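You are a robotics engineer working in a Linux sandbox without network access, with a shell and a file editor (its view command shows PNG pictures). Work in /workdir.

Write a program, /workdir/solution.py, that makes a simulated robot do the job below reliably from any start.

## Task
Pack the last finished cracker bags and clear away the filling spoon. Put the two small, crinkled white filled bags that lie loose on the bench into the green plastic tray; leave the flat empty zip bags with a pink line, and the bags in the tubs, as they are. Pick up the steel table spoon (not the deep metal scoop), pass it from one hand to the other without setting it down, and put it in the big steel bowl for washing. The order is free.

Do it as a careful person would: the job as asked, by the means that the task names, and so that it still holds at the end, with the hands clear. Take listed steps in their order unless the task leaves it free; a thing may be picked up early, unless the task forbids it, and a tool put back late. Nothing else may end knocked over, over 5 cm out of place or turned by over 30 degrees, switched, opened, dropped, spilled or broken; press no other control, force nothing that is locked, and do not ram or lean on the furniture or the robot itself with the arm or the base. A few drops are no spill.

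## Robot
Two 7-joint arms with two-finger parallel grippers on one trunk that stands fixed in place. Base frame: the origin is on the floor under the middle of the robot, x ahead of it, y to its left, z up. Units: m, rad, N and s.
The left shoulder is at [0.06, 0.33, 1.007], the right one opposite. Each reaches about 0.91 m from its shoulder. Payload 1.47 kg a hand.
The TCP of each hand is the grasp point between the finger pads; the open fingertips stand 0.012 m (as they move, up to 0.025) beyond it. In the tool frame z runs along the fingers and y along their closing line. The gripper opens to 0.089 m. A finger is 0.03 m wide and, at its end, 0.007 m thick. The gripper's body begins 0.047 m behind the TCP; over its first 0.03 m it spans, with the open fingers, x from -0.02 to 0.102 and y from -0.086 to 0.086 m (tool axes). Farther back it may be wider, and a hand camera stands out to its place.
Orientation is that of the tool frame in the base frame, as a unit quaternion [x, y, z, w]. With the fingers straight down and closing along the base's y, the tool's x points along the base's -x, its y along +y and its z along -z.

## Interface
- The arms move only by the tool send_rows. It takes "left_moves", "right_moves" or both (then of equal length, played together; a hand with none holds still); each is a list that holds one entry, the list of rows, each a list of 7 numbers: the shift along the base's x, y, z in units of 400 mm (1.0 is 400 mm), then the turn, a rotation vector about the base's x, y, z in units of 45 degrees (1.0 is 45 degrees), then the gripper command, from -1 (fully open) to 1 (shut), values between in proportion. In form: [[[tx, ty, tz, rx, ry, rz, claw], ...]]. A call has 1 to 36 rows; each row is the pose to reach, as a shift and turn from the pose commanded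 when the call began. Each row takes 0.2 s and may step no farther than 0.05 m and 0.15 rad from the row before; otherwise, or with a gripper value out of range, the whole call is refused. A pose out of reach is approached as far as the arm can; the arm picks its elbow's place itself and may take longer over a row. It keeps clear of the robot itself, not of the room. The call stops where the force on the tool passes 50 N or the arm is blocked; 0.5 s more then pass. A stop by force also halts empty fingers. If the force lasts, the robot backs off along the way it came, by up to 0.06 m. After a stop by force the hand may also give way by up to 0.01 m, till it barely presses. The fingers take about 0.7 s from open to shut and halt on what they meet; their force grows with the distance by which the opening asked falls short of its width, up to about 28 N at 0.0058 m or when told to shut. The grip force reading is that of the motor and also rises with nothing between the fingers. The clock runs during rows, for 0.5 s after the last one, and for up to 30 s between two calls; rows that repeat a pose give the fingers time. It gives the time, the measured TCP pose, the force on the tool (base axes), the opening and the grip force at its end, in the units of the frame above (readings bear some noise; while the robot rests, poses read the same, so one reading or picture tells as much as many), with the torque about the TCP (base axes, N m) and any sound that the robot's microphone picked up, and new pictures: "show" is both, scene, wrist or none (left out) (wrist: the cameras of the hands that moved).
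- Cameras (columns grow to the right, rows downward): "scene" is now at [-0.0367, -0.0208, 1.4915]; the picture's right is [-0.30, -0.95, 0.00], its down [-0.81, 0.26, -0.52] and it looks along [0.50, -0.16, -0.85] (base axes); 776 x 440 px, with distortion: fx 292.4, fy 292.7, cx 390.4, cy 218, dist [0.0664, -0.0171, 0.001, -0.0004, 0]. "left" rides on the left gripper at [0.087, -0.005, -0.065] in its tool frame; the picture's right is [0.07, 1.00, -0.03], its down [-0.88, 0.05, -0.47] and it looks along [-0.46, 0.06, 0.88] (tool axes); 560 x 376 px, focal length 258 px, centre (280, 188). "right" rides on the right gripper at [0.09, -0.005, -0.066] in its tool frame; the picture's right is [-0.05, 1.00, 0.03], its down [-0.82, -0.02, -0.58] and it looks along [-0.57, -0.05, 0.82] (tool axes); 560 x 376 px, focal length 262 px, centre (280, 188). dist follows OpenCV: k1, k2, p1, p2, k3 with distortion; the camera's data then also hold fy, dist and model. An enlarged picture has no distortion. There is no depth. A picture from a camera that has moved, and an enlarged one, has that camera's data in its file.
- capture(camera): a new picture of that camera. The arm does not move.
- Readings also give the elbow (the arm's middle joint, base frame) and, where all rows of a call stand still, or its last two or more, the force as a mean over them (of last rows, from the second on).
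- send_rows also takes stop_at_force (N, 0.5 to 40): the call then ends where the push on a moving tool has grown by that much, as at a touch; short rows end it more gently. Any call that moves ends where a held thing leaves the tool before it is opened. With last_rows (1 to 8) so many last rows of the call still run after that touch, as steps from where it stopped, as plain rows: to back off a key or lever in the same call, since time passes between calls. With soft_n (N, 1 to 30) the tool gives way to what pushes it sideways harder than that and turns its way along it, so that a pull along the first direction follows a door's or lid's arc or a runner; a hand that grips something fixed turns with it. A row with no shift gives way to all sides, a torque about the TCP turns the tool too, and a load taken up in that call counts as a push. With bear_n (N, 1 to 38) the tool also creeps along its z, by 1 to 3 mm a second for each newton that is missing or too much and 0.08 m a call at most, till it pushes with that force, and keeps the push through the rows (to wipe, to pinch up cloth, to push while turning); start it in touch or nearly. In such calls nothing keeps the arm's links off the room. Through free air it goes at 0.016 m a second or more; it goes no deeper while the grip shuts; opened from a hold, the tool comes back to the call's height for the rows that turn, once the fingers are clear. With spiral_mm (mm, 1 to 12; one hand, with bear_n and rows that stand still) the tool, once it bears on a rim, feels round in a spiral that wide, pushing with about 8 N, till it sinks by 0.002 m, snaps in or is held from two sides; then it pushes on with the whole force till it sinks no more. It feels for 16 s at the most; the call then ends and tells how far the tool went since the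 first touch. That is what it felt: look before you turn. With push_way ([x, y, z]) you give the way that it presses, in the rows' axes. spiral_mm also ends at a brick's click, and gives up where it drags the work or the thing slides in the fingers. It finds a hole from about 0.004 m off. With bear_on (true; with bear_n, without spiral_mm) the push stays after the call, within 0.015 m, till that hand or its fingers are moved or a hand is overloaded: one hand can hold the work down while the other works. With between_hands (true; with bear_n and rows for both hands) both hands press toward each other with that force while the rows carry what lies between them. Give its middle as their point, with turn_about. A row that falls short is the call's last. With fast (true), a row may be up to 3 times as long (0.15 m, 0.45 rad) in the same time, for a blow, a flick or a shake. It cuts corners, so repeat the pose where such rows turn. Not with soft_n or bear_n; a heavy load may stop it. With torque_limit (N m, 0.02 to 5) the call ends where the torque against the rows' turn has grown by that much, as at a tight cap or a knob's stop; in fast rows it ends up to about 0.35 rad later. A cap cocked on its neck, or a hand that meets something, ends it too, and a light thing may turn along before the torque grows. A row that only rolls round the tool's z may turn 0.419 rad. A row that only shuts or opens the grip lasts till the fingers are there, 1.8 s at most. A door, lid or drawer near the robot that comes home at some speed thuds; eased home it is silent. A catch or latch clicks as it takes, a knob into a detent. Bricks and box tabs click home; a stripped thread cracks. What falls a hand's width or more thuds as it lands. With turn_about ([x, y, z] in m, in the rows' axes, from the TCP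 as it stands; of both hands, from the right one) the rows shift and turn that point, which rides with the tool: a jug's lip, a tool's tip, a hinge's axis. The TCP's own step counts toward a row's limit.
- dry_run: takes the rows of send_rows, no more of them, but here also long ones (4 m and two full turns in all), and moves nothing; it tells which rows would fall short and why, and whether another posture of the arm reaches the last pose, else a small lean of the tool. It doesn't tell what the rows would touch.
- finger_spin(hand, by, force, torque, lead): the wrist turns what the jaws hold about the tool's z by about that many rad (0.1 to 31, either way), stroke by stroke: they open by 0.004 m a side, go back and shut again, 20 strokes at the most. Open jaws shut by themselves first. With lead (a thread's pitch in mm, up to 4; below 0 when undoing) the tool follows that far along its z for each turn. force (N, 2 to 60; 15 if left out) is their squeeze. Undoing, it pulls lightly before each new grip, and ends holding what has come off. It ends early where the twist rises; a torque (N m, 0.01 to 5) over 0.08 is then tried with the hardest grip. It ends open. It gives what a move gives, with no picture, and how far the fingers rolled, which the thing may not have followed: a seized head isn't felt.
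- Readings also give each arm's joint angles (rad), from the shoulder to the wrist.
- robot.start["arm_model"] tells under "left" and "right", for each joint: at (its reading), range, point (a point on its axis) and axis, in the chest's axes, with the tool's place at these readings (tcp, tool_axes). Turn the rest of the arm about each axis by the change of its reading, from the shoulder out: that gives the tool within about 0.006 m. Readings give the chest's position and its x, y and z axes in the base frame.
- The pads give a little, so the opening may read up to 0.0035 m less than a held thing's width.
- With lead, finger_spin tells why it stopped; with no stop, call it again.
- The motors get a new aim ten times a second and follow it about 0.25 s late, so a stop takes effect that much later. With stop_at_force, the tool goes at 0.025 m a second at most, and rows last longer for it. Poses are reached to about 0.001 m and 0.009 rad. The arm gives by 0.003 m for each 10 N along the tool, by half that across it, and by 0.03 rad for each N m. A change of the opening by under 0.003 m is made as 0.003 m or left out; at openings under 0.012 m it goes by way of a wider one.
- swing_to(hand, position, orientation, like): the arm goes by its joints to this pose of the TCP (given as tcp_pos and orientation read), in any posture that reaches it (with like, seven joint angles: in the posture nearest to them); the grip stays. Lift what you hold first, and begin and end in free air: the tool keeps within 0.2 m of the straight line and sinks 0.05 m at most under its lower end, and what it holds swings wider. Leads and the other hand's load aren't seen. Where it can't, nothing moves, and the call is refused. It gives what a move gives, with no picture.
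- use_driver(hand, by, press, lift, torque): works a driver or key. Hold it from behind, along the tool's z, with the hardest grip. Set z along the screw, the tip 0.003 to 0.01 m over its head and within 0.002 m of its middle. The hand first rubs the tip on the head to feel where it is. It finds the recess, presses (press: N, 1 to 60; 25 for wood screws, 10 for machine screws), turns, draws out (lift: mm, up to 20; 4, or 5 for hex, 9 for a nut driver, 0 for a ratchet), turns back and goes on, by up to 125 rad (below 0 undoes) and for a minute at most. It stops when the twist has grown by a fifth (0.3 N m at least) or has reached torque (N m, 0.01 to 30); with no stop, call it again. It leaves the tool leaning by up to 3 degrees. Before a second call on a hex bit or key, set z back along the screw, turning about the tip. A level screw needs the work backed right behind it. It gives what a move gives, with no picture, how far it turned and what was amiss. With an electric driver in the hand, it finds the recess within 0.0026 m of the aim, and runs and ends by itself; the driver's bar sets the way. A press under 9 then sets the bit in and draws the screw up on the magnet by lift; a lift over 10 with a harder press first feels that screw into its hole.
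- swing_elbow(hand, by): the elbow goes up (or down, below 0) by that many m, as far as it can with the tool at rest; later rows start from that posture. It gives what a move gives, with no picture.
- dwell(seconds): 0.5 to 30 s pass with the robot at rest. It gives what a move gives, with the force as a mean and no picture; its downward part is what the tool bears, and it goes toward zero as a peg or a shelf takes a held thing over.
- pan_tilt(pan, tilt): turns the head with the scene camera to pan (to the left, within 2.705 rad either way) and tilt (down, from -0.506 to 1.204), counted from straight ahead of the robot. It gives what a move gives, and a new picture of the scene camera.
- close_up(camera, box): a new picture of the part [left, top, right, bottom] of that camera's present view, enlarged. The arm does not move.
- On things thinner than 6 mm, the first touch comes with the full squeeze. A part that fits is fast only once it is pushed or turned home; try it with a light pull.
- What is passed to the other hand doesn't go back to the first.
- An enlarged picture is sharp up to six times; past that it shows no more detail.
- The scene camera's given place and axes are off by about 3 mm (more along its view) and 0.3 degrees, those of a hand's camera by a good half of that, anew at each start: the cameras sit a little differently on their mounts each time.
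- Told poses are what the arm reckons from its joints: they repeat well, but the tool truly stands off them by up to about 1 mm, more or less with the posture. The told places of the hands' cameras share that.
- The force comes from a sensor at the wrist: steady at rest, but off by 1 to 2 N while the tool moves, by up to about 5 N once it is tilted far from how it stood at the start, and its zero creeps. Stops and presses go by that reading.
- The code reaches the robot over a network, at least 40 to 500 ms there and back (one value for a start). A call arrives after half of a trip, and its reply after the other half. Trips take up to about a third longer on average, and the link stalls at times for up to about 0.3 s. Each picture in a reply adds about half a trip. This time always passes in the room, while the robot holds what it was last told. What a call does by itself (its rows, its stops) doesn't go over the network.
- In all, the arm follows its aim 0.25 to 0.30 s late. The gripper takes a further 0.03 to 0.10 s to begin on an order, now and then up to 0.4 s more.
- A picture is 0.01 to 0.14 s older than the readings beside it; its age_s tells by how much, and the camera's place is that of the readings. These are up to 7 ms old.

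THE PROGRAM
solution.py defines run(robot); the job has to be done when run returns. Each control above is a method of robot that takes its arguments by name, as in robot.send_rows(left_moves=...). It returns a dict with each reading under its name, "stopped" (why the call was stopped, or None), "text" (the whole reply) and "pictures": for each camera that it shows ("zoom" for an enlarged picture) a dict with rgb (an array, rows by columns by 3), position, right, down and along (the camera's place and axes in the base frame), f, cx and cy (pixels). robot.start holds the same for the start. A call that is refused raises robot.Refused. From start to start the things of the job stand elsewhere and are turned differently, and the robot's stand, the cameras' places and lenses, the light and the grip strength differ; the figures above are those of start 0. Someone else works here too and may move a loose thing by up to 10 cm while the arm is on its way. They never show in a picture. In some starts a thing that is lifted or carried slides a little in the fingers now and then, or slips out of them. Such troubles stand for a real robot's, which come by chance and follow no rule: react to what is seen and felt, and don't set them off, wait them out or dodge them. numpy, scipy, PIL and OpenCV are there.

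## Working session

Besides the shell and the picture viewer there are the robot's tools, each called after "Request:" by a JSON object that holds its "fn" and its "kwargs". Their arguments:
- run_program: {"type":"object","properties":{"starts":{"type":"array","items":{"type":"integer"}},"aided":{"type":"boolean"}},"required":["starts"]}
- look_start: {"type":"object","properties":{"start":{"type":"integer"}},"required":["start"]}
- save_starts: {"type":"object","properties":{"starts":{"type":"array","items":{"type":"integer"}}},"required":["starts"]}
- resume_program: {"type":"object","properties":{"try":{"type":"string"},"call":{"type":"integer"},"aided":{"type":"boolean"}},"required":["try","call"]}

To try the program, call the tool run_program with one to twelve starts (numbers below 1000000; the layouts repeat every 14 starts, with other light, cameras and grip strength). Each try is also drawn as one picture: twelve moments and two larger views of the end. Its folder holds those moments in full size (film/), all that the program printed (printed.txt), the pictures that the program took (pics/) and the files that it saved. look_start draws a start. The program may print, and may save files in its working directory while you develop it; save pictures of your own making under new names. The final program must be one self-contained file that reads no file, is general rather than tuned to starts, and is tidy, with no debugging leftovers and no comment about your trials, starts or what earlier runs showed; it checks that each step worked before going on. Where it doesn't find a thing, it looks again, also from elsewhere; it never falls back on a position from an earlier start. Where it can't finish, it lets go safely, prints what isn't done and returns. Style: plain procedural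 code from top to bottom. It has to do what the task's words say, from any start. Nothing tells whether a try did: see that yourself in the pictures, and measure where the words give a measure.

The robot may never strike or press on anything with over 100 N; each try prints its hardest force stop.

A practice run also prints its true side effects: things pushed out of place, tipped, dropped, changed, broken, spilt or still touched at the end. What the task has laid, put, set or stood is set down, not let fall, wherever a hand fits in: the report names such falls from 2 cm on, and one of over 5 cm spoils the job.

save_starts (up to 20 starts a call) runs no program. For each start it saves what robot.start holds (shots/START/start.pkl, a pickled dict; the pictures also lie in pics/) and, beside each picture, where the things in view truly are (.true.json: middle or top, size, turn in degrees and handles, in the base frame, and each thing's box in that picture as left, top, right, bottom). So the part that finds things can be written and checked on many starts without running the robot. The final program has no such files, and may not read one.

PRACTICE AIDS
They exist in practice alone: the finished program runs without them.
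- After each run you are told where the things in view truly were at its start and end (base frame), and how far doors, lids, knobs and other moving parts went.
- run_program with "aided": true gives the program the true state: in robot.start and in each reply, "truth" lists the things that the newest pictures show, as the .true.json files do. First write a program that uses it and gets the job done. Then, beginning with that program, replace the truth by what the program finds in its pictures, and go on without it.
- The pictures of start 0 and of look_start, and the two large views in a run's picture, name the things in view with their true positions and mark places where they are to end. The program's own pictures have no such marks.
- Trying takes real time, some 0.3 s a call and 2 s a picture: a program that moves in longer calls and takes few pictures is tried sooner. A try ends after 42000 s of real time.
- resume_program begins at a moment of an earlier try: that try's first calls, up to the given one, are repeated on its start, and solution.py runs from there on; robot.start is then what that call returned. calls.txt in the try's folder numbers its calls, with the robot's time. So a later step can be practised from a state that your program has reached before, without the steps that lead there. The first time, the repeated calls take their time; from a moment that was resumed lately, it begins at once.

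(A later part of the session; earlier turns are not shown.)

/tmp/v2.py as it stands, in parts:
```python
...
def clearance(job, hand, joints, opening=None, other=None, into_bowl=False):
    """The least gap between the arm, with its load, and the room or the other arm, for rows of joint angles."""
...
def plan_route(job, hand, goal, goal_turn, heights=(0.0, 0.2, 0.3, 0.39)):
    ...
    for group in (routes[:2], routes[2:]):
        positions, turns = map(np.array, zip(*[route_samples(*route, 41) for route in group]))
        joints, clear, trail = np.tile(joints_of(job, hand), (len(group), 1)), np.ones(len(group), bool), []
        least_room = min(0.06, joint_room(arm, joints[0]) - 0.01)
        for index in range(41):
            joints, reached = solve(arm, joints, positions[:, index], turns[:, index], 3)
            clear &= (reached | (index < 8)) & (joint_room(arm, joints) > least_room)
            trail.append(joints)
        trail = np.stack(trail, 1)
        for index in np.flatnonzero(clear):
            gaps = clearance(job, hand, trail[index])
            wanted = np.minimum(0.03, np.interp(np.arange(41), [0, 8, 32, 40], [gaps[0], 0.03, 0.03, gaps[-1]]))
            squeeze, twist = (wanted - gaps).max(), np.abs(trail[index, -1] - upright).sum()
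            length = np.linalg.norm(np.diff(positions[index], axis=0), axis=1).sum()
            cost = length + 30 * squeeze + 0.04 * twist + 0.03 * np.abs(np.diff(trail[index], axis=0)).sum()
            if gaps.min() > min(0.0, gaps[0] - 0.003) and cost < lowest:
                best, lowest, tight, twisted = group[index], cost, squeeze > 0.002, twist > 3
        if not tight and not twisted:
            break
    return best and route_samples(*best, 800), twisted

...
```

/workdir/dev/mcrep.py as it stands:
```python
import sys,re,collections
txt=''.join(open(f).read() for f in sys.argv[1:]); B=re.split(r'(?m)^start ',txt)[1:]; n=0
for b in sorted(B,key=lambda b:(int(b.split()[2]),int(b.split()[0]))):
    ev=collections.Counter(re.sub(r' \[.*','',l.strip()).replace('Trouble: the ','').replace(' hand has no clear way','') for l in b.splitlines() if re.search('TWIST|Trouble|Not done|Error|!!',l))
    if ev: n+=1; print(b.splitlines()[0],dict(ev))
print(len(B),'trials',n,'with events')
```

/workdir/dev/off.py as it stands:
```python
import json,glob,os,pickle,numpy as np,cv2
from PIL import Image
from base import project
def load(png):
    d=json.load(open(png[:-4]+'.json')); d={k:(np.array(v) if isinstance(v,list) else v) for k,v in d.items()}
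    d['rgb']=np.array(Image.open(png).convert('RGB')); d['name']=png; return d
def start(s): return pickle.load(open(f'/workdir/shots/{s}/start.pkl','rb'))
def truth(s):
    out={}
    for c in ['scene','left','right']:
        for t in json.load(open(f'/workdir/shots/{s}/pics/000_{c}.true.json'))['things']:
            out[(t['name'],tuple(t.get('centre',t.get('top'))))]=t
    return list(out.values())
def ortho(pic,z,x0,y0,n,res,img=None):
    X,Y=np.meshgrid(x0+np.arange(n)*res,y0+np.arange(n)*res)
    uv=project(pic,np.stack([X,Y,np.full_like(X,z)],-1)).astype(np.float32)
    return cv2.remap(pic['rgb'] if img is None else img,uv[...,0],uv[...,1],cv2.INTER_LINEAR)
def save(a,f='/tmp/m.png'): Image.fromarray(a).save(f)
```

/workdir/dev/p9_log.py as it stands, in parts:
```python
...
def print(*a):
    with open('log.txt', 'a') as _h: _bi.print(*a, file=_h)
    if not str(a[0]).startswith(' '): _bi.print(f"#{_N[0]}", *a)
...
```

```bash
cd /workdir/dev; export OMP_NUM_THREADS=1 OPENBLAS_NUM_THREADS=1; SRC=/tmp/v2.py timeout 500 python mc.py -v 114 | cut -c1-220 | tail -28; SRC=/tmp/v2.py timeout 500 python mc.py -v 88 | cut -c1-220 | tail -36;  SRC=/tmp/v2.py timeout 500 python mc.py -v 279 | cut -c1-220 | sed -n 1,24p
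```

```text
      right to the bag [0.526, -0.135, 0.881] z [-0.0, -0.0, -1.0] q [0.1, 0.2, 0.3, 2.0, -0.1, 0.9, 1.4] rank 0 gap [0.092]
      right to the bag [0.535, -0.132, 0.801] z [-0.0, -0.0, -1.0] q [0.1, 0.4, 0.3, 2.1, -0.2, 0.7, 1.5] rank 0 gap [0.094]
  grasp lean 0 gap 0.037 q6 0.57
      right to a viewpoint [0.863, -0.126, 0.897] z [0.7, -0.2, -0.7] q [0.3, 1.1, -0.0, 0.9, -0.8, 0.7, 1.2] rank 0 gap [0.027]
      right to the tray [0.835, -0.209, 0.84] z [0.4, -0.0, -0.9] q [-0.0, 1.0, 0.4, 1.0, -0.5, 0.7, 0.4] rank 0 gap [0.049]
  bag right tray local [-0.092, -0.048] yaw 0 lean 24
      right to a viewpoint [0.838, -0.114, 1.014] z [0.7, -0.2, -0.7] q [0.3, 0.9, 0.1, 0.9, -0.8, 0.9, 1.1] rank 0 gap [0.067]
      right to a viewpoint [0.321, -0.008, 1.032] z [0.5, -0.0, -0.9] q [0.6, -0.5, 0.4, 2.4, -0.3, 0.9, 1.2] rank 0 gap [0.111]
      right to the spoon [0.336, -0.033, 0.882] z [-0.0, 0.0, -1.0] q [0.4, -0.1, 0.5, 2.4, 0.1, 0.8, 2.8] rank 0 gap [0.139]
      right to the spoon [0.344, -0.027, 0.802] z [-0.0, 0.0, -1.0] q [0.4, 0.1, 0.5, 2.4, -0.1, 0.6, 2.9] rank 0 gap [0.089]
   !! unreachable right [0.342, -0.026, 0.747] [0.41, 0.29, 0.38, 2.45, -0.26, 0.43, 3.06]
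   !! unreachable right [0.342, -0.026, 0.744] [0.42, 0.3, 0.37, 2.45, -0.26, 0.43, 3.06]
   !! unreachable right [0.342, -0.026, 0.741] [0.42, 0.31, 0.37, 2.45, -0.27, 0.42, 3.07]
   !! unreachable right [0.342, -0.026, 0.738] [0.43, 0.32, 0.36, 2.44, -0.28, 0.41, 3.08]
   !! unreachable right [0.342, -0.026, 0.741] [0.42, 0.31, 0.37, 2.44, -0.27, 0.42, 3.07]
  grasp lean 0 gap 0.029 q6 0.42
   !! unreachable right [0.342, -0.026, 0.741] [0.42, 0.31, 0.37, 2.44, -0.27, 0.42, 3.07]
   !! unreachable right [0.342, -0.026, 0.741] [0.42, 0.31, 0.37, 2.44, -0.27, 0.42, 3.07]
  handover right n 1175 cost 1.99 at [0.462, -0.121, 0.808] h 0.094 lean 32 giver z [-0.0, 0.26, -0.97] taker z [0.0, -0.29, -0.96] 1.7s
      right to the meeting place [0.462, -0.121, 0.808] z [-0.0, 0.3, -1.0] q [-0.0, 0.2, 0.4, 2.4, 0.3, 0.5, 1.7] rank 0 gap [0.095]
        swing [0.8, -0.1, -0.8, -0.0, 0.4, 0.0, -0.3] stray [-0.004, 0.004, -0.018] 0.044
      left to the spoon [0.462, -0.036, 0.873] z [0.0, -0.3, -1.0] q [0.6, 0.2, 0.1, 2.1, 0.4, 0.7, 2.0] rank 0 gap [0.042]
      right to its resting place [0.355, -0.537, 1.127] z [-0.0, -0.0, -1.0] q [-0.4, -0.4, -0.2, 2.0, -0.1, 1.6, 0.5] rank 0 gap [0.119]
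      left to the bowl [0.415, 0.312, 1.011] z [-0.0, -0.2, -1.0] q [0.4, -0.4, -0.4, 2.3, 0.0, 1.3, 1.4] rank 0 gap [0.017]
  bowl left tool z [-0.03, -0.17, -0.98] spoon centre h 0.063 ends [0.017, 0.096, 0.089] [-0.011, -0.065, 0.033] gap [0.02]
        swing [-0.9, 0.1, 0.6, 0.0, 0.3, -0.1, -0.3] stray [-0.006, -0.004, 0.013] 0.028
      left to its resting place [0.355, 0.536, 1.127] z [0.0, -0.0, -1.0] q [-0.6, -0.4, 0.0, 2.0, -0.0, 1.6, 0.4] rank 0 gap [0.119]
  rows 677 min gap -0.022 ['clear_spoon', 'fetch_spoon', 'hand_over', 'let_go', 'set_grip', 'set_grip'] 13.7s
      left to the spoon [0.406, 0.053, 0.946] z [0.0, -0.5, -0.8] q [0.5, -0.2, -0.0, 2.4, 0.7, 0.8, 1.6] rank 0 gap [0.026]
        swing [-0.8, 0.1, 0.6, 0.0, 0.3, -0.0, -0.3] stray [-0.005, 0.004, 0.011] 0.023
      right to its resting place [0.355, -0.536, 1.127] z [-0.0, -0.0, -1.0] q [-0.6, -0.4, 0.0, 2.0, 0.0, 1.6, 0.4] rank 0 gap [0.119]
   FAIL to the bowl 878 [0.404, 0.265, 1.02] [ True] [[-0.15, -0.34, -0.01, 2.29, 0.54, 1.43, 1.09]] [0.017] now [0.58, -0.03, 0.04, 2.43, 0.9, 0.59, 1.46] [0.019]
Trouble: the left hand has no clear way to the bowl.
      left to set its load down [0.372, -0.028, 0.875] z [0.6, 0.0, -0.8] q [0.6, 0.0, 0.4, 2.4, -1.1, 0.6, -1.2] rank 0 gap [0.067]
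      left to its resting place [0.355, 0.536, 1.127] z [0.0, -0.0, -1.0] q [-0.2, -0.4, -0.3, 2.0, -0.1, 1.6, 0.0] rank 0 gap [0.12]
      right to a viewpoint [0.347, -0.024, 1.039] z [0.4, 0.3, -0.9] q [0.3, -0.6, 0.5, 2.5, 0.4, 0.7, -0.2] rank 0 gap [0.072]
      right to the spoon [0.36, -0.032, 0.893] z [-0.2, 0.4, -0.9] q [0.7, -0.1, -0.1, 2.4, 0.7, 0.9, -2.0] rank 0 gap [0.07]
      right to the spoon [0.366, -0.027, 0.813] z [-0.2, 0.4, -0.9] q [0.7, 0.1, -0.1, 2.4, 0.9, 0.7, -2.2] rank 0 gap [0.065]
  grasp lean 30 gap 0.032 q6 0.65
  handover right n 1005 cost 3.17 at [0.406, -0.039, 0.884] h 0.161 lean 62 giver z [-0.0, 0.0, -1.0] taker z [0.0, -0.53, -0.85] 1.3s
      right to the meeting place [0.406, -0.039, 0.884] z [-0.0, 0.0, -1.0] q [0.6, 0.1, 0.1, 2.2, -0.0, 0.9, 2.3] rank 0 gap [0.041]
      left to the spoon [0.406, 0.055, 0.946] z [0.0, -0.5, -0.8] q [0.0, -0.2, 0.5, 2.4, 0.9, 0.8, 1.5] rank 0 gap [0.026]
        swing [-1.0, 0.2, 0.7, 0.0, 0.3, -0.1, -0.3] stray [-0.008, 0.006, 0.016] 0.034
      right to its resting place [0.355, -0.536, 1.127] z [-0.0, -0.0, -1.0] q [-0.6, -0.4, 0.0, 2.0, 0.0, 1.6, 0.4] rank 0 gap [0.119]
   FAIL to the bowl 878 [0.404, 0.265, 1.02] [ True] [[-0.15, -0.34, -0.01, 2.29, 0.54, 1.43, 1.09]] [0.017] now [0.06, -0.04, 0.54, 2.44, 0.92, 0.61, 1.44] [0.018]
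Trouble: the left hand has no clear way to the bowl.
        swing [1.0, -0.0, -1.0, 0.0, 0.0, -0.0, -0.0] stray [-0.0, 0.0, -0.0] 0.001
      left to set its load down [0.359, -0.027, 0.875] z [0.6, 0.0, -0.8] q [1.0, 0.0, -0.0, 2.4, -1.1, 0.6, -1.2] rank 0 gap [0.069]
      left to its resting place [0.355, 0.536, 1.127] z [0.0, -0.0, -1.0] q [0.1, -0.4, -0.5, 1.9, -0.2, 1.6, 0.6] rank 0 gap [0.121]
        swing [0.7, 0.0, -0.7, -0.0, -0.1, 0.0, 0.1] stray [-0.001, -0.0, 0.004] 0.009
      right to a viewpoint [0.367, -0.003, 1.039] z [0.2, -0.4, -0.9] q [0.6, 0.1, 0.5, 1.8, -0.5, 1.6, 2.2] rank 0 gap [0.132]
        swing [-0.7, 0.0, 0.7, -0.0, 0.1, 0.0, -0.1] stray [0.001, -0.0, 0.003] 0.007
      right to the spoon [0.36, -0.033, 0.893] z [-0.2, 0.4, -0.9] q [0.5, -0.1, 0.0, 2.4, 0.7, 0.9, -2.0] rank 0 gap [0.072]
      right to the spoon [0.366, -0.027, 0.813] z [-0.2, 0.4, -0.9] q [0.6, 0.1, 0.0, 2.4, 0.9, 0.7, -2.1] rank 0 gap [0.066]
  grasp lean 30 gap 0.032 q6 0.61
  handover right n 1252 cost 3.43 at [0.409, -0.07, 0.826] h 0.103 lean 62 giver z [0.22, -0.13, -0.97] taker z [0.63, -0.37, -0.68] 1.6s
      right to the meeting place [0.409, -0.07, 0.826] z [0.2, -0.1, -1.0] q [0.6, 0.1, 0.1, 2.4, -0.5, 0.6, 1.6] rank 0 gap [0.075]
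      left to the spoon [0.316, -0.016, 0.862] z [0.6, -0.4, -0.7] q [1.0, -0.1, -0.0, 2.6, -2.0, 0.4, -0.8] rank 0 gap [0.026]
        swing [-0.7, 0.1, 0.5, 0.0, 0.2, -0.0, -0.2] stray [-0.004, 0.003, 0.009] 0.018
      right to its resting place [0.355, -0.536, 1.127] z [-0.0, 0.0, -1.0] q [-0.6, -0.4, -0.0, 2.0, 0.0, 1.6, 1.0] rank 0 gap [0.119]
      left to the bowl [0.358, 0.139, 1.02] z [0.2, 0.4, -0.9] q [0.8, -0.3, 0.0, 2.3, -0.4, 1.4, -1.1] rank 0 gap [0.014]
  bowl left tool z [0.22, 0.38, -0.9] spoon centre h 0.067 ends [-0.048, -0.083, 0.113] [0.024, 0.042, 0.019] gap [0.016]
      left to its resting place [0.355, 0.536, 1.127] z [0.0, -0.0, -1.0] q [0.1, -0.4, -0.5, 1.9, -0.2, 1.6, 0.1] rank 0 gap [0.121]
  rows 1301 min gap -0.022 ['clear_spoon', 'fetch_spoon', 'hand_over', 'let_go', 'set_grip', 'set_grip'] 39.4s
start 279 layout 13 bag 2
        swing [-0.9, 0.2, 0.7, 0.0, 0.3, -0.1, -0.3] stray [-0.007, -0.005, 0.015] 0.031
      left to its resting place [0.355, 0.537, 1.127] z [0.0, -0.0, -1.0] q [-0.6, -0.4, 0.0, 2.0, -0.0, 1.6, -0.1] rank 0 gap [0.119]
        swing [-0.9, -0.1, 1.0, 0.0, -0.2, -0.1, 0.1] stray [0.004, -0.003, -0.014] 0.036
      right to a viewpoint [0.776, -0.06, 1.228] z [0.7, 0.2, -0.7] q [0.5, 0.6, -0.2, 0.8, 0.2, 1.0, -0.1] rank 0 gap [0.214]
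      right to a viewpoint [0.84, -0.328, 1.052] z [0.7, -0.2, -0.7] q [0.4, 0.7, -0.6, 1.3, 0.1, 0.5, 0.4] rank 0 gap [0.187]
        swing [-1.1, 0.2, 0.8, 0.0, 0.4, -0.1, -0.4] stray [-0.012, 0.008, 0.024] 0.049
      right to its resting place [0.355, -0.536, 1.127] z [-0.0, -0.0, -1.0] q [-0.6, -0.4, 0.0, 2.0, 0.0, 1.6, 0.4] rank 0 gap [0.119]
      left to a viewpoint [0.73, 0.313, 1.06] z [0.5, -0.0, -0.9] q [-0.3, 0.3, 0.4, 1.6, -0.2, 0.7, 0.1] rank 0 gap [0.155]
      left to a viewpoint [0.718, 0.06, 1.03] z [0.5, -0.2, -0.9] q [0.0, 0.5, 0.5, 1.5, -0.4, 0.7, 0.2] rank 0 gap [0.064]
      left to its resting place [0.355, 0.537, 1.127] z [0.0, -0.0, -1.0] q [-0.6, -0.4, -0.0, 2.0, -0.0, 1.6, -0.1] rank 0 gap [0.119]
   FAIL to the bag 0 [0.753, 0.013, 0.879] [False] [[0.46, 1.27, 0.0, 0.32, -0.0, 1.52, -1.81]] [0.033] now [-0.61, -0.38, 0.0, 1.96, 0.0, 1.56, 0.44] [0.119]
Trouble: the right hand has no clear way to the bag.
        swing [0.4, -0.1, -0.5, 0.0, 0.4, -0.0, -0.2] stray [-0.001, -0.001, -0.009] 0.019
      left to a viewpoint [0.72, 0.06, 1.03] z [0.5, -0.2, -0.9] q [0.4, 0.5, -0.0, 1.5, -0.0, 0.7, 0.1] rank 0 gap [0.063]
      left to its resting place [0.355, 0.537, 1.127] z [0.0, -0.0, -1.0] q [0.0, -0.4, -0.5, 2.0, -0.2, 1.6, 0.1] rank 0 gap [0.121]
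   FAIL to the bag 0 [0.753, 0.012, 0.879] [False] [[0.46, 1.27, 0.0, 0.32, -0.0, 1.52, -1.8]] [0.032] now [-0.61, -0.38, 0.0, 1.96, 0.0, 1.56, 0.44] [0.119]
Trouble: the right hand has no clear way to the bag.
      left to a viewpoint [0.72, 0.059, 1.03] z [0.5, -0.2, -0.9] q [0.4, 0.5, -0.0, 1.5, -0.0, 0.7, 0.1] rank 0 gap [0.063]
      left to its resting place [0.355, 0.537, 1.127] z [0.0, -0.0, -1.0] q [0.1, -0.4, -0.5, 1.9, -0.2, 1.6, 0.6] rank 0 gap [0.121]
   FAIL to the bag 0 [0.752, 0.013, 0.879] [False] [[0.46, 1.27, 0.0, 0.32, -0.0, 1.52, -1.82]] [0.034] now [-0.61, -0.38, 0.0, 1.96, 0.0, 1.56, 0.44] [0.119]
Trouble: the right hand has no clear way to the bag.
      left to a viewpoint [0.707, 0.042, 1.03] z [0.5, -0.0, -0.9] q [0.5, 0.5, 0.0, 1.4, -0.3, 0.8, 0.6] rank 0 gap [0.087]
      left to its resting place [0.355, 0.537, 1.127] z [0.0, -0.0, -1.0] q [0.1, -0.4, -0.5, 1.9, -0.2, 1.6, 1.2] rank 0 gap [0.121]
```

```bash
cd /workdir/dev; cat mock.py; cat p3_see.py
```

```text
import sys,time,traceback
from off import start,truth
exec(open('clean.py').read())
def f(x,n=3): return np.round(np.asarray(x,float),n).tolist()
class Mock:
    def __init__(s,st):
        s.start=st; s.now={k:v for k,v in st.items() if k!='pictures'}; s.arms={h:read_arm(st,h) for h in HANDS}; s.rows=0; s.mingap=9; s.job=None
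    def reply(s,**k): return {**s.now,'stopped':None,'pictures':{c:{} for c in ('left','right','scene')},**k}
    def capture(s,camera): return s.reply()
    def pan_tilt(s,pan,tilt): return s.reply()
    class Refused(Exception): pass
    def swing_to(s,hand,position,orientation,like):
        way=np.linspace(s.now[hand+'_joint angles'],like,12); P,R,_,_=forward(s.arms[hand],way)
        if V: print('        swing',f(way[-1]-way[0],1),'stray',f(P[6]-position),f(angle_between(R[6],R[0])))
        s.now[hand+'_joint angles']=np.array(like); return s.reply()
    def dwell(s,seconds): return s.reply()
    def send_rows(s,stop_at_force=None,**k):
        stopped=None
        for h in HANDS:
            if h+'_moves' not in k: continue
            rows=np.array(k[h+'_moves'][0]); assert 1<=len(rows)<=36; s.rows+=len(rows)
            p0=np.array(s.now[h+'_tcp_pos']); R0=Rotation.from_quat(s.now[h+'_orientation']).as_matrix(); q=np.array([s.now[h+'_joint angles']])
            pp,RR=p0,R0; w=(1-rows[-1,6])/2*0.089
            for r in rows:
                p=p0+0.4*r[:3]; R=Rotation.from_rotvec(r[3:6]*np.pi/4).as_matrix()@R0
                assert np.linalg.norm(p-pp)<=0.05 and angle_between(R,RR)<=0.15,(np.linalg.norm(p-pp),angle_between(R,RR))
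                if stop_at_force and p[2]+fingertip(w)*R[2,2]-0.013*abs(R[2,0])<W['bench']: stopped='force'; break
                q,ok=solve(s.arms[h],q,p[None],R[None],6)
                if np.linalg.norm(forward(s.arms[h],q)[0][0]-p)>0.004 or joint_room(s.arms[h],q)[0]<0: print('   !! unreachable',h,f(p),f(q[0],2))
                pp,RR=p,R
                g=clearance(s.job,h,q,into_bowl=True)[0]
                if g<s.mingap: s.mingap=g; s.where=[fr.name for fr in traceback.extract_stack()[-8:-2]]
            s.now[h+'_tcp_pos']=pp; s.now[h+'_orientation']=Rotation.from_matrix(RR).as_quat(); s.now[h+'_joint angles']=q[0]
            s.now[h+'_width']=max(w,0.01); s.now[h+'_grasp_force']=1.0
        return s.reply(stopped=stopped)
W={}
brighten = lambda job, camera, picture: picture
def make_view(job,p): return {'a':1}
def find_bowl(job,*a): return {'place':W['bowl'].copy(),'held by':None}
def find_tray(job,*a): return {'place':W['tray'].copy(),'size':np.array([0.345,0.244]),'yaw':W['trayyaw']}
def find_tubs(job,*a): return [dict(t,place=t['place'].copy()) for t in W['tubs']]
def find_loose(job,name,*a,**k): return W['bags'][:1] if name=='bag' else [W['spoon']]
def new_edges_in_bowl(*a): return 1
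_pbt=plan_bowl_trip
def plan_bowl_trip(job,hand):
    r=_pbt(job,hand); print('  trip to',f(r[1]),'tcp',f(r[0][0][[0,120,400,680,-1]]),'turn',round(np.degrees(angle_between(r[0][1][0],r[0][1][-1])))); return r
_touch=touch
def touch(job,hand,way,distance,force):
    if force==2.5: _touch(job,hand,way,distance-0.05-float(os.environ.get("EARLY",0)),force); return True
    return _touch(job,hand,way,distance,force)
def white_in_fingers(*a): return 1.0
def spoon_still_there(*a): return True
import os
def look_at_neck_grip(job,hand,grip):
    if not os.environ.get('SAG'): return grip
    tool=hand_down(0,np.radians(float(os.environ['SAG']))); return np.array([NECK - 0.015, 0, 0.013]) - tool @ [-0.015, 0, 0.012],tool
def covered_in_tray(job,view): return W['white']
_place_bag=place_bag
def place_bag(job,hand):
    _place_bag(job,hand); W['bags'].pop(0); p,R=pose_of(job,hand); c=p+0.02*R[:,2]; c[2]=W['bench']
    a,b=every(np.arange(-0.045,0.046,0.003),np.arange(-0.0285,0.029,0.003)); yaw=np.arctan2(R[1,0],R[0,0])
    W['white']=np.vstack([W['white'],c+a[:,None]*level(yaw)+b[:,None]*level(yaw+np.pi/2)])
    print('  bag',hand,'tray local',f(in_tray_frame(job['tray'],c)[:2]),'yaw',round(np.degrees(yaw-job['tray']['yaw'])),'lean',round(np.degrees(np.arccos(min(1,-R[2,2])))))
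_fb=feel_bench
def feel_bench(job,hand,position,turn):
    _fb(job,hand,position,turn); print('  grasp lean',round(np.degrees(np.arcsin(turn[2,0]))),'gap',f(clearance(job,hand,joints_of(job,hand)[None])[0]),'q6',f(joints_of(job,hand)[5],2))
_hand_over=hand_over
_ph=plan_handover
def plan_handover(job,giver):
    t=time.time(); r=_ph(job,giver); i=r[-1].argmin(); print('  handover',giver,'n',np.isfinite(r[-1]).sum(),'cost',round(r[-1][i],2),'at',f(r[0][0][i]),'h',round(r[0][0][i][2]-job['bench'],3),'lean',round(np.degrees(r[2][i])),'giver z',f(r[0][1][i][:,2],2),'taker z',f(r[1][1][i][:,2],2),f'{time.time()-t:.1f}s'); return r
_set_grip=set_grip
def set_grip(job,hand,opening):
    if opening==SPOON_RELEASE:
        p,R=pose_of(job,hand); B=p+job['load'][hand][:,:3]@R.T-job['bowl']['place']
        print('  bowl',hand,'tool z',f(R[:,2],2),'spoon centre h',f(B[:,2].mean()),'ends',f(B[0]),f(B[-1]),'gap',f(clearance(job,hand,joints_of(job,hand)[None],opening=opening,into_bowl=True)))
    _set_grip(job,hand,opening)
_travel=travel
def travel(job,hand,positions,turns,cost,purpose,**k):
    try: i=_travel(job,hand,positions,turns,cost,purpose,**k)
    except Failed:
        i=np.argmin(cost); q,ok=posture(job['arms'][hand],positions[i][None],turns[i][None]); print('   FAIL',purpose,np.isfinite(cost).sum(),f(positions[i]),ok,f(q,2),f(clearance(job,hand,q)),'now',f(joints_of(job,hand),2),f(clearance(job,hand,joints_of(job,hand)[None]))); raise
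    (u,),_=posture(job['arms'][hand],positions[i][None],turns[i][None]); tw=joints_of(job,hand)-u
    if np.abs(tw).max()>0.9: print('  TWIST',hand,purpose,f(tw,1))
    if V: print('     ',hand,purpose,f(positions[i]),'z',f(turns[i][:,2],1),'q',f(joints_of(job,hand),1),'rank',int((np.asarray(cost)<cost[i]).sum()),'gap',f(clearance(job,hand,joints_of(job,hand)[None])))
    return i
V='-v' in sys.argv
if V: sys.argv.remove('-v')
_nj=new_job
def new_job(robot): robot.job=_nj(robot); return robot.job
if '-l' in sys.argv:
    sys.argv.remove('-l'); _mv=make_view; exec(open('p9_log.py').read()); make_view=_mv
for s in map(int,sys.argv[1:]):
    st=start(s); T=truth(s); T=T+[t for t in truth(s%14) if t['name']=='spoon']
    tray=[t for t in T if t['name']=='green tray'][0]; b=tray['top'][2]-0.004
    bowl=([t['top'] for t in T if t['name']=='mixing bowl']+[{10:[0.441,0.982,0],13:[0.795,0.297,0]}.get(s%14)])[0]
    yaw=np.radians((tray['yaw']+90)%180-90); tr=np.array(tray['top'][:2]+[b]); F=spin(yaw)
    W.update(bench=b,bowl=np.array(bowl[:2]+[b]),tray=tr,trayyaw=yaw,white=np.zeros((0,3)),
      tubs=[{'place':tr+F@[-0.235,0.305,0],'radius':0.135,'rim':0.245},{'place':tr+F@[0.11,0.315,0],'radius':0.147,'rim':0.265}],
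      bags=[{'place':np.array(t['centre'][:2]+[b]),'yaw':np.radians(t['yaw']+90),'score':1} for t in T if t['name']=='fresh cracker bag'],
      spoon=[{'place':np.array(t['centre'][:2]+[b]),'yaw':np.radians(t['yaw']),'score':1} for t in T if t['name']=='spoon'][0])
    m=Mock(st); t0=time.time(); print('start',s)
    try: run(m)
    except Exception: traceback.print_exc()
    print('  rows',m.rows,'min gap',round(m.mingap,3),m.where,f'{time.time()-t0:.1f}s')
# ---------------------------------------------------------------- seeing

def ramp(values, low, high):
    return np.clip((values - low) / (high - low), 0, 1)


def project(view, points):
    """Pixel places of points; those outside the lens's field land off the picture."""
    offsets = points - view["position"]
    depth = offsets @ view["along"]
    in_field = depth > 0.45 * np.linalg.norm(offsets, axis=-1)
    x, y = (offsets @ view[axis] / np.where(in_field, depth, 1) for axis in ("right", "down"))
    k1, k2, p1, p2, k3 = view["dist"]
    r2 = x * x + y * y
    gain = 1 + r2 * (k1 + r2 * (k2 + r2 * k3))
    column = view["cx"] + view["f"] * (x * gain + 2 * p1 * x * y + p2 * (r2 + 2 * x * x))
    row = view["cy"] + view["fy"] * (y * gain + 2 * p2 * x * y + p1 * (r2 + 2 * y * y))
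    return np.where(in_field[..., None], np.stack([column, row], -1), -9).astype(np.float32)


def brighten(job, camera, picture):
    """A picture, scaled up if the brightest whites that its camera has shown so far are dim."""
    peak = job["peaks"][camera] = max(job["peaks"].get(camera, 60), np.percentile(picture["rgb"].mean(2), 99.9))
    return {**picture, "rgb": picture["rgb"] * max(1.0, 240 / peak)}


def make_view(job, picture):
    """A picture with its colour classes, and a mask of the pixels that the robot doesn't hide."""
    view = {"fy": picture["f"], "dist": np.zeros(5), **picture}
    height, width = view["rgb"].shape[:2]
    pixels = np.stack(np.meshgrid(np.arange(width), np.arange(height)), -1).astype(np.float32)
    matrix = np.array([[view["f"], 0, view["cx"]], [0, view["fy"], view["cy"]], [0, 0, 1]])
    plane = cv2.undistortPoints(pixels.reshape(-1, 1, 2), matrix, np.array(view["dist"], float))
    rays = plane.reshape(height, width, 2) @ np.array([view["right"], view["down"]]) + view["along"]
    rays = (rays / np.linalg.norm(rays, axis=2, keepdims=True)).astype(np.float32)
    seen = np.ones((height, width), bool)
    for hand in HANDS:
        for centre, radius in zip(*balls_now(job, hand)):
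            offset = (centre - view["position"]).astype(np.float32)
            distance = np.linalg.norm(offset)
            if distance > 1.1 * radius + 0.03:
                seen &= rays @ offset < np.sqrt(distance ** 2 - (1.1 * radius + 0.002) ** 2)
    colour = cv2.GaussianBlur(view["rgb"].astype(np.float32), (0, 0), 0.7)
    tone = np.log(colour + 12)
    red, green, blue = np.moveaxis(tone, 2, 0)
    view["seen"], view["tone"] = seen.astype(np.float32), tone
    view["green"] = ramp(green - (red + blue) / 2, 0.12, 0.24)
    view["grey"] = ramp(np.ptp(tone, axis=2), 0.45, 0.30) * ramp(colour.mean(2), 45, 70) * (1 - view["green"])
    view["white"] = ramp(colour.min(2), 85, 120) * ramp(np.ptp(tone, axis=2), 0.45, 0.30)
    redness = red - green
    view["pink"] = ramp(redness - cv2.medianBlur(redness, 5), 0.03, 0.08) * ramp(colour[..., 0], 110, 140)
    return view


def look(job, camera):
    return make_view(job, brighten(job, camera, command(job, "capture", camera=camera)["pictures"][camera]))


def look_with_head(job, target):
    offset = target - job["head"]
    tilt = np.clip(np.arctan2(-offset[2], np.hypot(offset[0], offset[1])), -0.5, 1.2)
    command(job, "pan_tilt", pan=float(np.arctan2(offset[1], offset[0])), tilt=float(tilt))
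    return look(job, "scene")


def look_from_above(job, hand, target, distance=0.45):
    """Bring a hand's camera over a place, as steeply as the arm allows, and take a picture."""
    lens, sight = job["cameras"][hand]
    yaw, lean, distances = every(np.radians(np.arange(0, 360, 20)), np.radians(np.arange(-45, 76, 15)),
                                 distance + np.array([0, 0.08, 0.16, 0.28]))
    turns = hand_down(yaw, lean)
    sights = turns @ sight
    positions = target - distances[:, None] * sights - turns @ lens
    slant = np.arccos(np.clip(-sights[:, 2], -1, 1))
    cost = strain(job, hand, positions, turns) + slant + 2 * distances + 0.3 * np.abs(lean)
    cost[positions[:, 2] < target[2] + distance - 0.13] = np.inf
    travel(job, hand, positions, turns, cost, "to a viewpoint")
    return look(job, hand)


def make_grid(centre, half, cell):
    steps = np.arange(-round(half / cell), round(half / cell) + 1) * cell
    return np.stack(np.meshgrid(centre[0] + steps, centre[1] + steps), -1)


def flatten(view, grid, height, *layers):
    """Layers of a view as they appear on a level grid at a height."""
    pixels = project(view, at_height(grid, height))
    return [cv2.remap(view[layer], pixels, None, cv2.INTER_LINEAR) for layer in layers]


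def correlate(image, kernel):
    return cv2.filter2D(image.astype(np.float32), -1, kernel.astype(np.float32), borderType=cv2.BORDER_CONSTANT)


def mean_under(image, kernel):
    return correlate(image, kernel / kernel.sum())


def kernel_axes(reach, cell, yaw):
    """Coordinates along and across a turned shape, for the cells of a kernel."""
    grid = make_grid((0, 0), reach, cell)
    return grid @ level(yaw)[:2], grid @ level(yaw + np.pi / 2)[:2]


def box_distance(along, across, length, width, corner=0.0):
    """Signed distance to the outline of a rectangle with round corners."""
    u, v = np.abs(along) - length / 2 + corner, np.abs(across) - width / 2 + corner
    return np.hypot(np.maximum(u, 0), np.maximum(v, 0)) + np.minimum(np.maximum(u, v), 0) - corner


def share_of(views, grid, cell, height, layer, radius):
    """How much of the disc round each cell has a colour class, over all views."""
    total = weight = 0
    for view in views:
        values, seen = flatten(view, grid, height, layer, "seen")
        total, weight = total + values * seen, weight + seen
    disc = np.hypot(*kernel_axes(radius, cell, 0)) <= radius
    return mean_under(total, disc) / (mean_under(weight, disc) + 0.05)


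def edge_field(views, grid, height, contrast):
    """Edges on a level grid, as complex numbers with twice their angle, and how many views see each cell."""
    edges = weight = 0
    for view in views:
        tone, seen = flatten(view, grid, height, "tone", "seen")
        seen = cv2.erode((seen > 0.99).astype(np.float32), np.ones((5, 5)))
        tone = cv2.GaussianBlur(tone, (0, 0), 0.8)
        doubled = (((cv2.Sobel(tone, -1, 1, 0) + 1j * cv2.Sobel(tone, -1, 0, 1)) / 8) ** 2).mean(2)
        edges, weight = edges + seen * doubled / (np.abs(doubled) + contrast ** 2), weight + seen
    return edges, weight


def outline_band(distance, cell):
    return ramp(np.abs(distance), 1.2 * cell, 0)


def outline_match(edges, distance, cell, part=1.0):
    """How well edges follow (a part of) the outline whose signed distance is given."""
    band = outline_band(distance, cell) * part
    kernel = band / band.sum() * np.exp(2j * np.arctan2(*np.gradient(distance)))
    return correlate(edges.real, kernel.real) + correlate(edges.imag, kernel.imag)


def rim_scores(views, grid, cell, height, shapes, contrast=0.06):
    """For each shape (length, width, corner, yaw) and cell: how well the views' edges follow that rim."""
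    edges, weight = edge_field(views, grid, height, contrast)
    scores = []
    for length, width, corner, yaw in shapes:
        distance = box_distance(*kernel_axes(np.hypot(length, width) / 2, cell, yaw), length, width, corner)
        scores.append(outline_match(edges, distance, cell) / (mean_under(weight, outline_band(distance, cell)) + 0.7))
    return np.array(scores)


def best_of(scores, grid):
    """The highest score, with the index of its shape and its place on the grid."""
    shape, row, column = np.unravel_index(scores.argmax(), scores.shape)
    return float(scores.max()), shape, grid[row, column]


def fit_rim(score_rims, views, near, heights, shapes):
    """The best fitting rim close to a place, as score, level place, height and shape."""
    grid = make_grid(near, 0.04 + max(shape[0] for shape in shapes) * 0.62, 0.003)
    fits = []
    for height in heights:
        score, shape, place = best_of(score_rims(views, grid, 0.003, height, shapes) * (apart(grid, near) < 0.04), grid)
        fits.append((score, place, height, shapes[shape]))
    return max(fits, key=lambda fit: fit[0])


def circles(*radii):
    return [(2 * radius, 2 * radius, radius, 0.0) for radius in radii]


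def bowl_scores(views, grid, cell, rim, shapes):
    return rim_scores(views, grid, cell, rim, shapes, contrast=0.15)


def find_bowl(job, views, centre, half):
    """The steel bowl: a round rim with grey inside it. Several views also tell its height."""
    grid, rim = make_grid(centre, half, 0.006), job["bench"] + BOWL_RIM
    scores = bowl_scores(views, grid, 0.006, rim, circles(0.97 * BOWL_RADIUS, 1.02 * BOWL_RADIUS))
    scores *= ramp(share_of(views, grid, 0.006, rim, "grey", 0.11), 0.1, 0.5)
    heights = [rim] if len(views) == 1 else rim + np.linspace(-0.016, 0.016, 9)
    score, place, height, _ = fit_rim(bowl_scores, views, best_of(scores, grid)[2], heights,
                                      circles(*BOWL_RADIUS * np.linspace(0.94, 1.06, 7)))
    if min(score, scores.max()) < 0.16:
        return None
    return {"place": np.append(place, height - BOWL_RIM), "held by": None}


def tray_scores(views, grid, cell, rim, shapes):
    """The mean match of the tray's rim and of the outline of its floor."""
    floors = [(length - 0.029, width - 0.029, 0.015, yaw) for length, width, _, yaw in shapes]
    return (rim_scores(views, grid, cell, rim, shapes, contrast=0.035)
            + rim_scores(views, grid, cell, rim - TRAY_RIM + TRAY_FLOOR, floors, contrast=0.035)) / 2


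def find_tray(job, views, centre, half):
    """The tray: a rectangular rim and floor with green inside."""
    grid, rim = make_grid(centre, half, 0.006), job["bench"] + TRAY_RIM
    shapes = [(TRAY_LENGTH, TRAY_WIDTH, 0.03, yaw) for yaw in np.radians(np.arange(0, 180, 4))]
    scores = tray_scores(views, grid, 0.006, rim, shapes)
    scores *= ramp(share_of(views, grid, 0.006, rim, "green", 0.13), 0.05, 0.3)
    _, shape, near = best_of(scores, grid)
    shapes = [(scale * TRAY_LENGTH, scale * TRAY_WIDTH, 0.03, shapes[shape][3] + turn)
              for scale in (0.96, 0.98, 1.0, 1.02, 1.04) for turn in np.radians([-2, -1, 0, 1, 2])]
    score, place, _, shape = fit_rim(tray_scores, views, near, rim + np.array([-0.004, 0, 0.004]), shapes)
    if min(score, scores.max()) < 0.2:
        return None
    return {"place": np.append(place, job["bench"]), "size": np.array(shape[:2]), "yaw": shape[3]}


def find_tubs(job, views, centre, half):
    """The tall tubs: round rims high over the bench, with white below them."""
    grid, bench = make_grid(centre, half, 0.006), job["bench"]
    scores = np.vstack([rim_scores(views, grid, 0.006, bench + TUB_RIM + rise, circles(TUB_RADIUS))
                        for rise in (-0.01, 0.01)])
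    scores *= ramp(share_of(views, grid, 0.006, bench + TUB_RIM - 0.03, "white", 0.09), 0.1, 0.6)
    scores *= ramp(share_of(views, grid, 0.006, bench + 0.04, "grey", 0.09), 0.2, 0.7)
    if job["bowl"]:
        scores *= apart(grid, job["bowl"]["place"]) > 0.2
    tubs = []
    while len(tubs) < 3 and scores.max() > 0.13:
        heights, shapes = bench + TUB_RIM + np.linspace(-0.02, 0.03, 6), circles(*np.linspace(0.125, 0.149, 5))
        _, place, height, shape = fit_rim(rim_scores, views, best_of(scores, grid)[2], heights, shapes)
        tubs.append({"place": np.append(place, bench), "radius": max(shape[2], TUB_RADIUS), "rim": height - bench})
        scores *= apart(grid, place) > 0.22
    return tubs


def open_to_view(job, view, grid, height):
    """Which cells of a grid are not behind or in a tub or the bowl."""
    vessels = [(tub["place"], TUB_FOOT, tub["radius"], tub["rim"]) for tub in job["tubs"]]
    if job["bowl"]:
        vessels.append((job["bowl"]["place"], 0.06, BOWL_RADIUS + 0.004, BOWL_RIM))
    free = np.ones(grid.shape[:2], bool)
    for place, foot, top, rim in vessels:
        for part in np.linspace(0, 1, 9):
            share = (place[2] + part * rim - height) / (view["position"][2] - height)
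            if share < 1:
                free &= apart(grid + share * (view["position"][:2] - grid), place) > foot + part * (top - foot)
    return free


def bag_scores(job, view, grid, cell, yaws):
    """For each turn and cell, the match of a filled bag: a white rectangle of its size without a pink line.

    Where it lies on the empty zip bags, its edge shows as a step from their bluish white to its warmer one.
    """
    height = job["bench"] + BAG_SEAM
    white, pink, tone, seen = flatten(view, grid, height, "white", "pink", "tone", "seen")
    seen = cv2.erode(((seen > 0.99) & open_to_view(job, view, grid, height)).astype(np.float32), np.ones((3, 3)))
    amid_white = cv2.erode(white, np.ones((3, 3)), iterations=round(0.004 / cell)) > 0.8
    slopes = (np.gradient(white) + amid_white * np.gradient(tone[..., 0] - tone[..., 2]) / 0.15) * seen
    scores = []
    for yaw in yaws:
        distance = box_distance(*kernel_axes(0.066, cell, yaw), BAG_LENGTH, BAG_WIDTH)
        inward = -ramp(np.abs(distance), 0.009, 0.001) * np.gradient(distance) / (2 * BAG_LENGTH + 2 * BAG_WIDTH)
        flaws = mean_under((2 * (1 - white) + 10 * pink) * seen, distance < -0.007)
        scores.append(sum(map(correlate, slopes, inward)) - flaws)
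    return np.array(scores)


def head_distance(along, across):
    """Roughly, the signed distance to the outline of the spoon's oval head."""
    return (np.hypot(along / 0.030, across / 0.0195) - 1) * 0.023


def spoon_scores(job, view, grid, cell, yaws):
    """For each turn and cell, the match of the spoon: a glinting oval head and a thin handle, on green."""
    height = job["bench"] + SPOON[-1, 2]
    edges = edge_field([view], grid, height, 0.04)[0] * open_to_view(job, view, grid, height)
    red, green, blue = np.moveaxis(flatten(view, grid, height, "tone")[0], 2, 0)
    greenness, reddish = np.clip(green - (red + blue) / 2, -0.05, 0.25), ramp(red - green, 0.15, 0.3)
    scores = []
    for yaw in yaws:
        along, across = kernel_axes(0.1, cell, yaw)
        head = head_distance(along - HEAD, across)
        handle = np.abs(across) - np.interp(along, SPOON[:, 0], SPOON[:, 1])
        stem = np.abs(along + 0.03) < 0.058
        on_head, on_handle, beside = head < -0.003, stem & (handle < 0), stem & (np.abs(handle - 0.008) < 0.004)
        ground = np.minimum(mean_under(greenness, beside & (across > 0)), mean_under(greenness, beside & (across < 0)))
        shoulders = (np.abs(head - 0.012) < 0.005) & (along < 0.06) & (np.abs(across) > 0.012)
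        glints, clutter = (mean_under(np.abs(edges), area) for area in (on_head, shoulders))
        score = 2 * ramp(glints, 0.2, 0.7) * ramp(glints - clutter, 0.1, 0.4)
        for outline, part, area in ((head, 1.0, on_head), (handle, stem, on_handle)):
            score *= np.sqrt(np.maximum(outline_match(edges, outline, cell, part), 0))
            score *= ramp(ground - mean_under(greenness, area), 0, 0.12) * ramp(mean_under(reddish, area), 0.4, 0.1)
        scores.append(score)
    return np.array(scores)


def over_tray(job, places, margin=0.0):
    return (np.abs(in_tray_frame(job["tray"], places)[..., :2]) < job["tray"]["size"] / 2 - margin).all(-1)


def find_loose(job, name, view, centre, half, least=0.62):
    """The bags or spoons that a view shows outside the tray and within reach, best first."""
    score_shapes, span = {"bag": (bag_scores, 180), "spoon": (spoon_scores, 360)}[name]
    grid, yaws = make_grid(centre, half, 0.0035), np.radians(np.arange(0, span, 5))
    reach = np.min([apart(grid, arm["shoulder"]) for arm in job["arms"].values()], 0)
    scores = score_shapes(job, view, grid, 0.0035, yaws) * (reach < 0.86) * ~over_tray(job, at_height(grid, 0.0))
    hits = []
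    for _ in range(3):
        score, shape, near = best_of(scores, grid)
        if score < least / 3:
            break
        scores *= apart(grid, near) > 0.04
        fine, turns = make_grid(near, 0.115, 0.0015), yaws[shape] + np.radians(np.arange(-4, 5))
        score, shape, place = best_of(score_shapes(job, view, fine, 0.0015, turns) * (apart(fine, near) < 0.015), fine)
        if score > least:
            hits.append({"place": at_height(place, job["bench"]), "yaw": turns[shape], "score": score})
    return sorted(hits, key=lambda hit: -hit["score"])


def view_from(view, position, turn, grip):
    """A view in the frame of a held thing, given the tool's pose in the room and in that frame."""
    frame = turn @ grip[1].T
    axes = {axis: view[axis] @ frame for axis in ("right", "down", "along")}
    return {**view, **axes, "position": (view["position"] - position) @ frame + grip[0]}


def head_scores(view, grid, height, yaw):
    """For each cell of a 1.5 mm grid, the match of the spoon's head in a view from close by."""
    head = head_distance(*kernel_axes(0.045, 0.0015, yaw))
    edges, _ = edge_field([view], grid, height, 0.04)
    glints, clutter = (mean_under(np.abs(edges), area) for area in (head < 0, np.abs(head - 0.008) < 0.003))
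    return outline_match(edges, head, 0.0015) + glints / 2 - clutter


def spoon_still_there(job, view, spoon):
    """Whether a close view shows the head of a spoon on the bench where it was last seen."""
    head = spoon["place"] + HEAD * level(spoon["yaw"])
    grid = make_grid(head, 0.06, 0.0015)
    return head_scores(view, grid, job["bench"] + SPOON[-1, 2], spoon["yaw"])[apart(grid, head) < 0.015].max() > 0.25


def fit_spoon_in_fingers(view, position, turn):
    """The best match of the spoon's head in front of a hand's fingers, and the tool's pose in the spoon's frame."""
    grid, fits = make_grid((HEAD, 0), 0.075, 0.0015), []
    for tool in hand_down(0, np.radians(np.arange(-21, 76, 3))):
        offset = np.array([NECK - 0.015, 0, 0.013]) - tool @ [-0.015, 0, 0.012]
        scores = head_scores(view_from(view, position, turn, (offset, tool)), grid, SPOON[-1, 2], 0.0)
        score, _, place = best_of(scores[None] * (np.abs(grid[..., 1]) < 0.007), grid)
        fits.append((score, (offset + [HEAD - place[0], 0, 0], tool)))
    return max(fits, key=lambda fit: fit[0])


def white_in_fingers(view, position, turn):
    """How much of the space between a hand's fingertips is white."""
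    x, y, z = every(np.linspace(-0.025, 0.025, 12), np.linspace(-0.01, 0.01, 5), [0.016])
    pixels = project(view, position + np.column_stack([x, y, z])[None] @ turn.T)
    return cv2.remap(view["white"], pixels, None, cv2.INTER_LINEAR).mean()


def covered_in_tray(job, view):
    """The places on the tray's floor that bags cover, one for each 3 mm square.

    Glare is as white as a bag, but it fades smoothly into the floor, where a bag has a sharp edge.
    """
    grid = make_grid(job["tray"]["place"], 0.21, 0.003)
    places = at_height(grid, job["bench"])
    white, tone, seen = flatten(view, grid, job["bench"] + TRAY_FLOOR + BAG_SEAM, "white", "tone", "seen")
    floor, brightness = over_tray(job, places, 0.022), np.exp(tone.mean(2))
    detail = cv2.GaussianBlur(np.abs(brightness - cv2.GaussianBlur(brightness, (0, 0), 1.2)), (0, 0), 1.0)
    smooth = floor & (detail < 1.7 + np.median(detail[floor]))
    _, patches = cv2.connectedComponents(smooth.astype(np.uint8), connectivity=4)
    covered = floor & (white * seen > 0.5) & ~np.isin(patches, patches[smooth & (white < 0.5)])
    return places[cv2.morphologyEx(covered.astype(np.uint8), cv2.MORPH_OPEN, np.ones((7, 7))) > 0]


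def new_edges_in_bowl(job, before, after):
    """The area of the bowl's inside where a view shows edges that an earlier one from the same place doesn't."""
    place = job["bowl"]["place"]
    grid = make_grid(place, 0.09, 0.0015)
    (old, seen), (new, _) = (edge_field([view], grid, place[2] + 0.03, 0.06) for view in (before, after))
    gain = np.abs(new) - cv2.dilate(np.abs(old), np.ones((5, 5)))
    return np.count_nonzero((gain * seen > 0.3) & (apart(grid, place) < 0.075)) * 0.0015 ** 2
```

```bash
cd /workdir/dev; export OMP_NUM_THREADS=1 OPENBLAS_NUM_THREADS=1; cat /tmp/bash_jobs.1000/1c7458b7deb3/rc; python mcrep.py /tmp/mc2?.txt; python - <<'E'
s=open('/tmp/v2.py').read()
s=s.replace("""        trail = np.stack(trail, 1)
""","""        trail = np.stack(trail, 1)
        if job['held'][hand]=='spoon' and hand=='left' and len(group)>2:
            G=np.array([clearance(job,hand,trail[i]) for i in np.flatnonzero(clear)])
            print('   routes',clear.sum(),'goal',np.round(goal,3),np.round(upright[0],1),'best gap',np.round(G[G.min(1).argmax()][::3],3) if len(G) else None)
""")
open('/tmp/v2d.py','w').write(s)
E
SRC=/tmp/v2d.py timeout 500 python mc.py -v 88 | cut -c1-250 | grep -A34 -m1 'handover'
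```

```text
114 layout 2 spoon 2 {'!! unreachable right': 7}
88 layout 4 spun 2 {'left to the bowl.': 2}
104 layout 6 spoon 2 {'TWIST left to the spoon': 1, 'TWIST left to the bowl': 1, 'left to its resting place.': 3, 'Not done: the hands are not both empty and at rest.': 1}
231 layout 7 plain 2 {'TWIST right to a viewpoint': 2}
279 layout 13 bag 2 {'right to the bag.': 12, 'Not done: the two bags were not both seen to be in the tray.': 1}
309 trials 5 with events
  handover right n 1107 cost 3.23 at [0.406, -0.04, 0.882] h 0.158 lean 62 giver z [-0.0, 0.0, -1.0] taker z [0.0, -0.53, -0.85] 1.5s
      right to the meeting place [0.406, -0.04, 0.882] z [-0.0, 0.0, -1.0] q [0.5, 0.1, 0.2, 2.2, -0.0, 0.8, 2.3] rank 0 gap [0.042]
        swing [0.9, 0.1, -0.8, 0.0, -0.2, -0.2, 0.2] stray [-0.0, -0.0, 0.012] 0.021
      left to the spoon [0.406, 0.053, 0.946] z [0.0, -0.5, -0.8] q [0.5, -0.2, -0.0, 2.4, 0.7, 0.8, 1.6] rank 0 gap [0.026]
        swing [-0.8, 0.1, 0.6, 0.0, 0.3, -0.0, -0.3] stray [-0.005, 0.004, 0.011] 0.023
      right to its resting place [0.355, -0.536, 1.127] z [-0.0, -0.0, -1.0] q [-0.6, -0.4, 0.0, 2.0, 0.0, 1.6, 0.4] rank 0 gap [0.119]
   routes 51 goal [0.404 0.265 1.02 ] [-0.2 -0.3 -0.   2.3  0.5  1.4  1.1] best gap [0.019 0.004 0.114 0.113 0.11  0.105 0.102 0.103 0.105 0.11  0.11  0.11
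 0.079 0.032]
   routes 51 goal [0.403 0.261 1.02 ] [-0.1 -0.4  0.   2.3  0.4  1.4  1.2] best gap [0.019 0.004 0.114 0.114 0.11  0.104 0.102 0.103 0.105 0.107 0.107 0.107
 0.076 0.03 ]
   routes 51 goal [0.405 0.271 1.02 ] [-0.1 -0.4  0.   2.3  0.4  1.4  1.2] best gap [0.019 0.004 0.114 0.114 0.109 0.104 0.101 0.102 0.105 0.107 0.107 0.107
 0.076 0.03 ]
   routes 51 goal [0.404 0.265 1.02 ] [-0.  -0.4 -0.   2.3  0.3  1.3  1.3] best gap [0.019 0.004 0.114 0.115 0.108 0.103 0.101 0.103 0.106 0.106 0.106 0.107
 0.076 0.029]
   routes 51 goal [0.424 0.253 1.02 ] [-0.1 -0.2  0.   2.1  0.4  1.5  0.9] best gap [0.019 0.004 0.114 0.114 0.102 0.093 0.086 0.081 0.08  0.081 0.085 0.092
 0.076 0.03 ]
   routes 51 goal [0.427 0.257 1.02 ] [-0.1 -0.1  0.   2.1  0.5  1.6  0.9] best gap [0.019 0.004 0.114 0.113 0.103 0.093 0.086 0.082 0.081 0.082 0.085 0.092
 0.079 0.032]
   routes 51 goal [0.402 0.255 1.02 ] [ 0.  -0.4 -0.   2.3  0.3  1.3  1.3] best gap [0.019 0.004 0.114 0.115 0.109 0.104 0.102 0.103 0.106 0.106 0.106 0.107
 0.076 0.029]
   routes 51 goal [0.429 0.262 1.02 ] [-0.1 -0.2  0.   2.1  0.4  1.5  0.9] best gap [0.019 0.004 0.114 0.113 0.101 0.091 0.083 0.079 0.078 0.08  0.084 0.091
 0.076 0.03 ]
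   routes 51 goal [0.427 0.257 1.02 ] [ 0.  -0.2  0.   2.1  0.3  1.4  1. ] best gap [0.019 0.004 0.114 0.113 0.1   0.09  0.083 0.079 0.078 0.08  0.085 0.092
 0.076 0.029]
   routes 51 goal [0.422 0.248 1.02 ] [ 0.  -0.3  0.   2.2  0.3  1.4  1. ] best gap [0.019 0.004 0.114 0.113 0.102 0.092 0.085 0.081 0.08  0.081 0.085 0.092
 0.076 0.029]
   routes 51 goal [0.402 0.255 1.02 ] [-0.1 -0.3 -0.   2.3  0.5  1.4  1.1] best gap [0.019 0.004 0.114 0.113 0.111 0.106 0.103 0.103 0.105 0.109 0.11  0.11
 0.079 0.032]
   routes 51 goal [0.422 0.248 1.02 ] [-0.1 -0.1  0.   2.1  0.5  1.6  0.9] best gap [0.019 0.004 0.114 0.113 0.104 0.095 0.089 0.085 0.083 0.084 0.087 0.092
 0.079 0.032]
   FAIL to the bowl 878 [0.404, 0.265, 1.02] [ True] [[-0.15, -0.34, -0.01, 2.29, 0.54, 1.43, 1.09]] [0.017] now [0.58, -0.03, 0.04, 2.43, 0.9, 0.59, 1.46] [0.019]
Trouble: the left hand has no clear way to the bowl.
   routes 36 goal [ 0.372 -0.028  0.875] [ 1.   0.  -0.   2.4 -1.1  0.6 -1.2] best gap [0.019 0.019 0.019 0.017 0.057 0.117 0.142 0.105 0.056 0.024 0.046 0.079
 0.067 0.067]
      left to set its load down [0.372, -0.028, 0.875] z [0.6, 0.0, -0.8] q [0.6, 0.0, 0.4, 2.4, -1.1, 0.6, -1.2] rank 0 gap [0.067]cat: /tmp/bash_jobs.1000/1c7458b7deb3/rc: No such file or directory
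```

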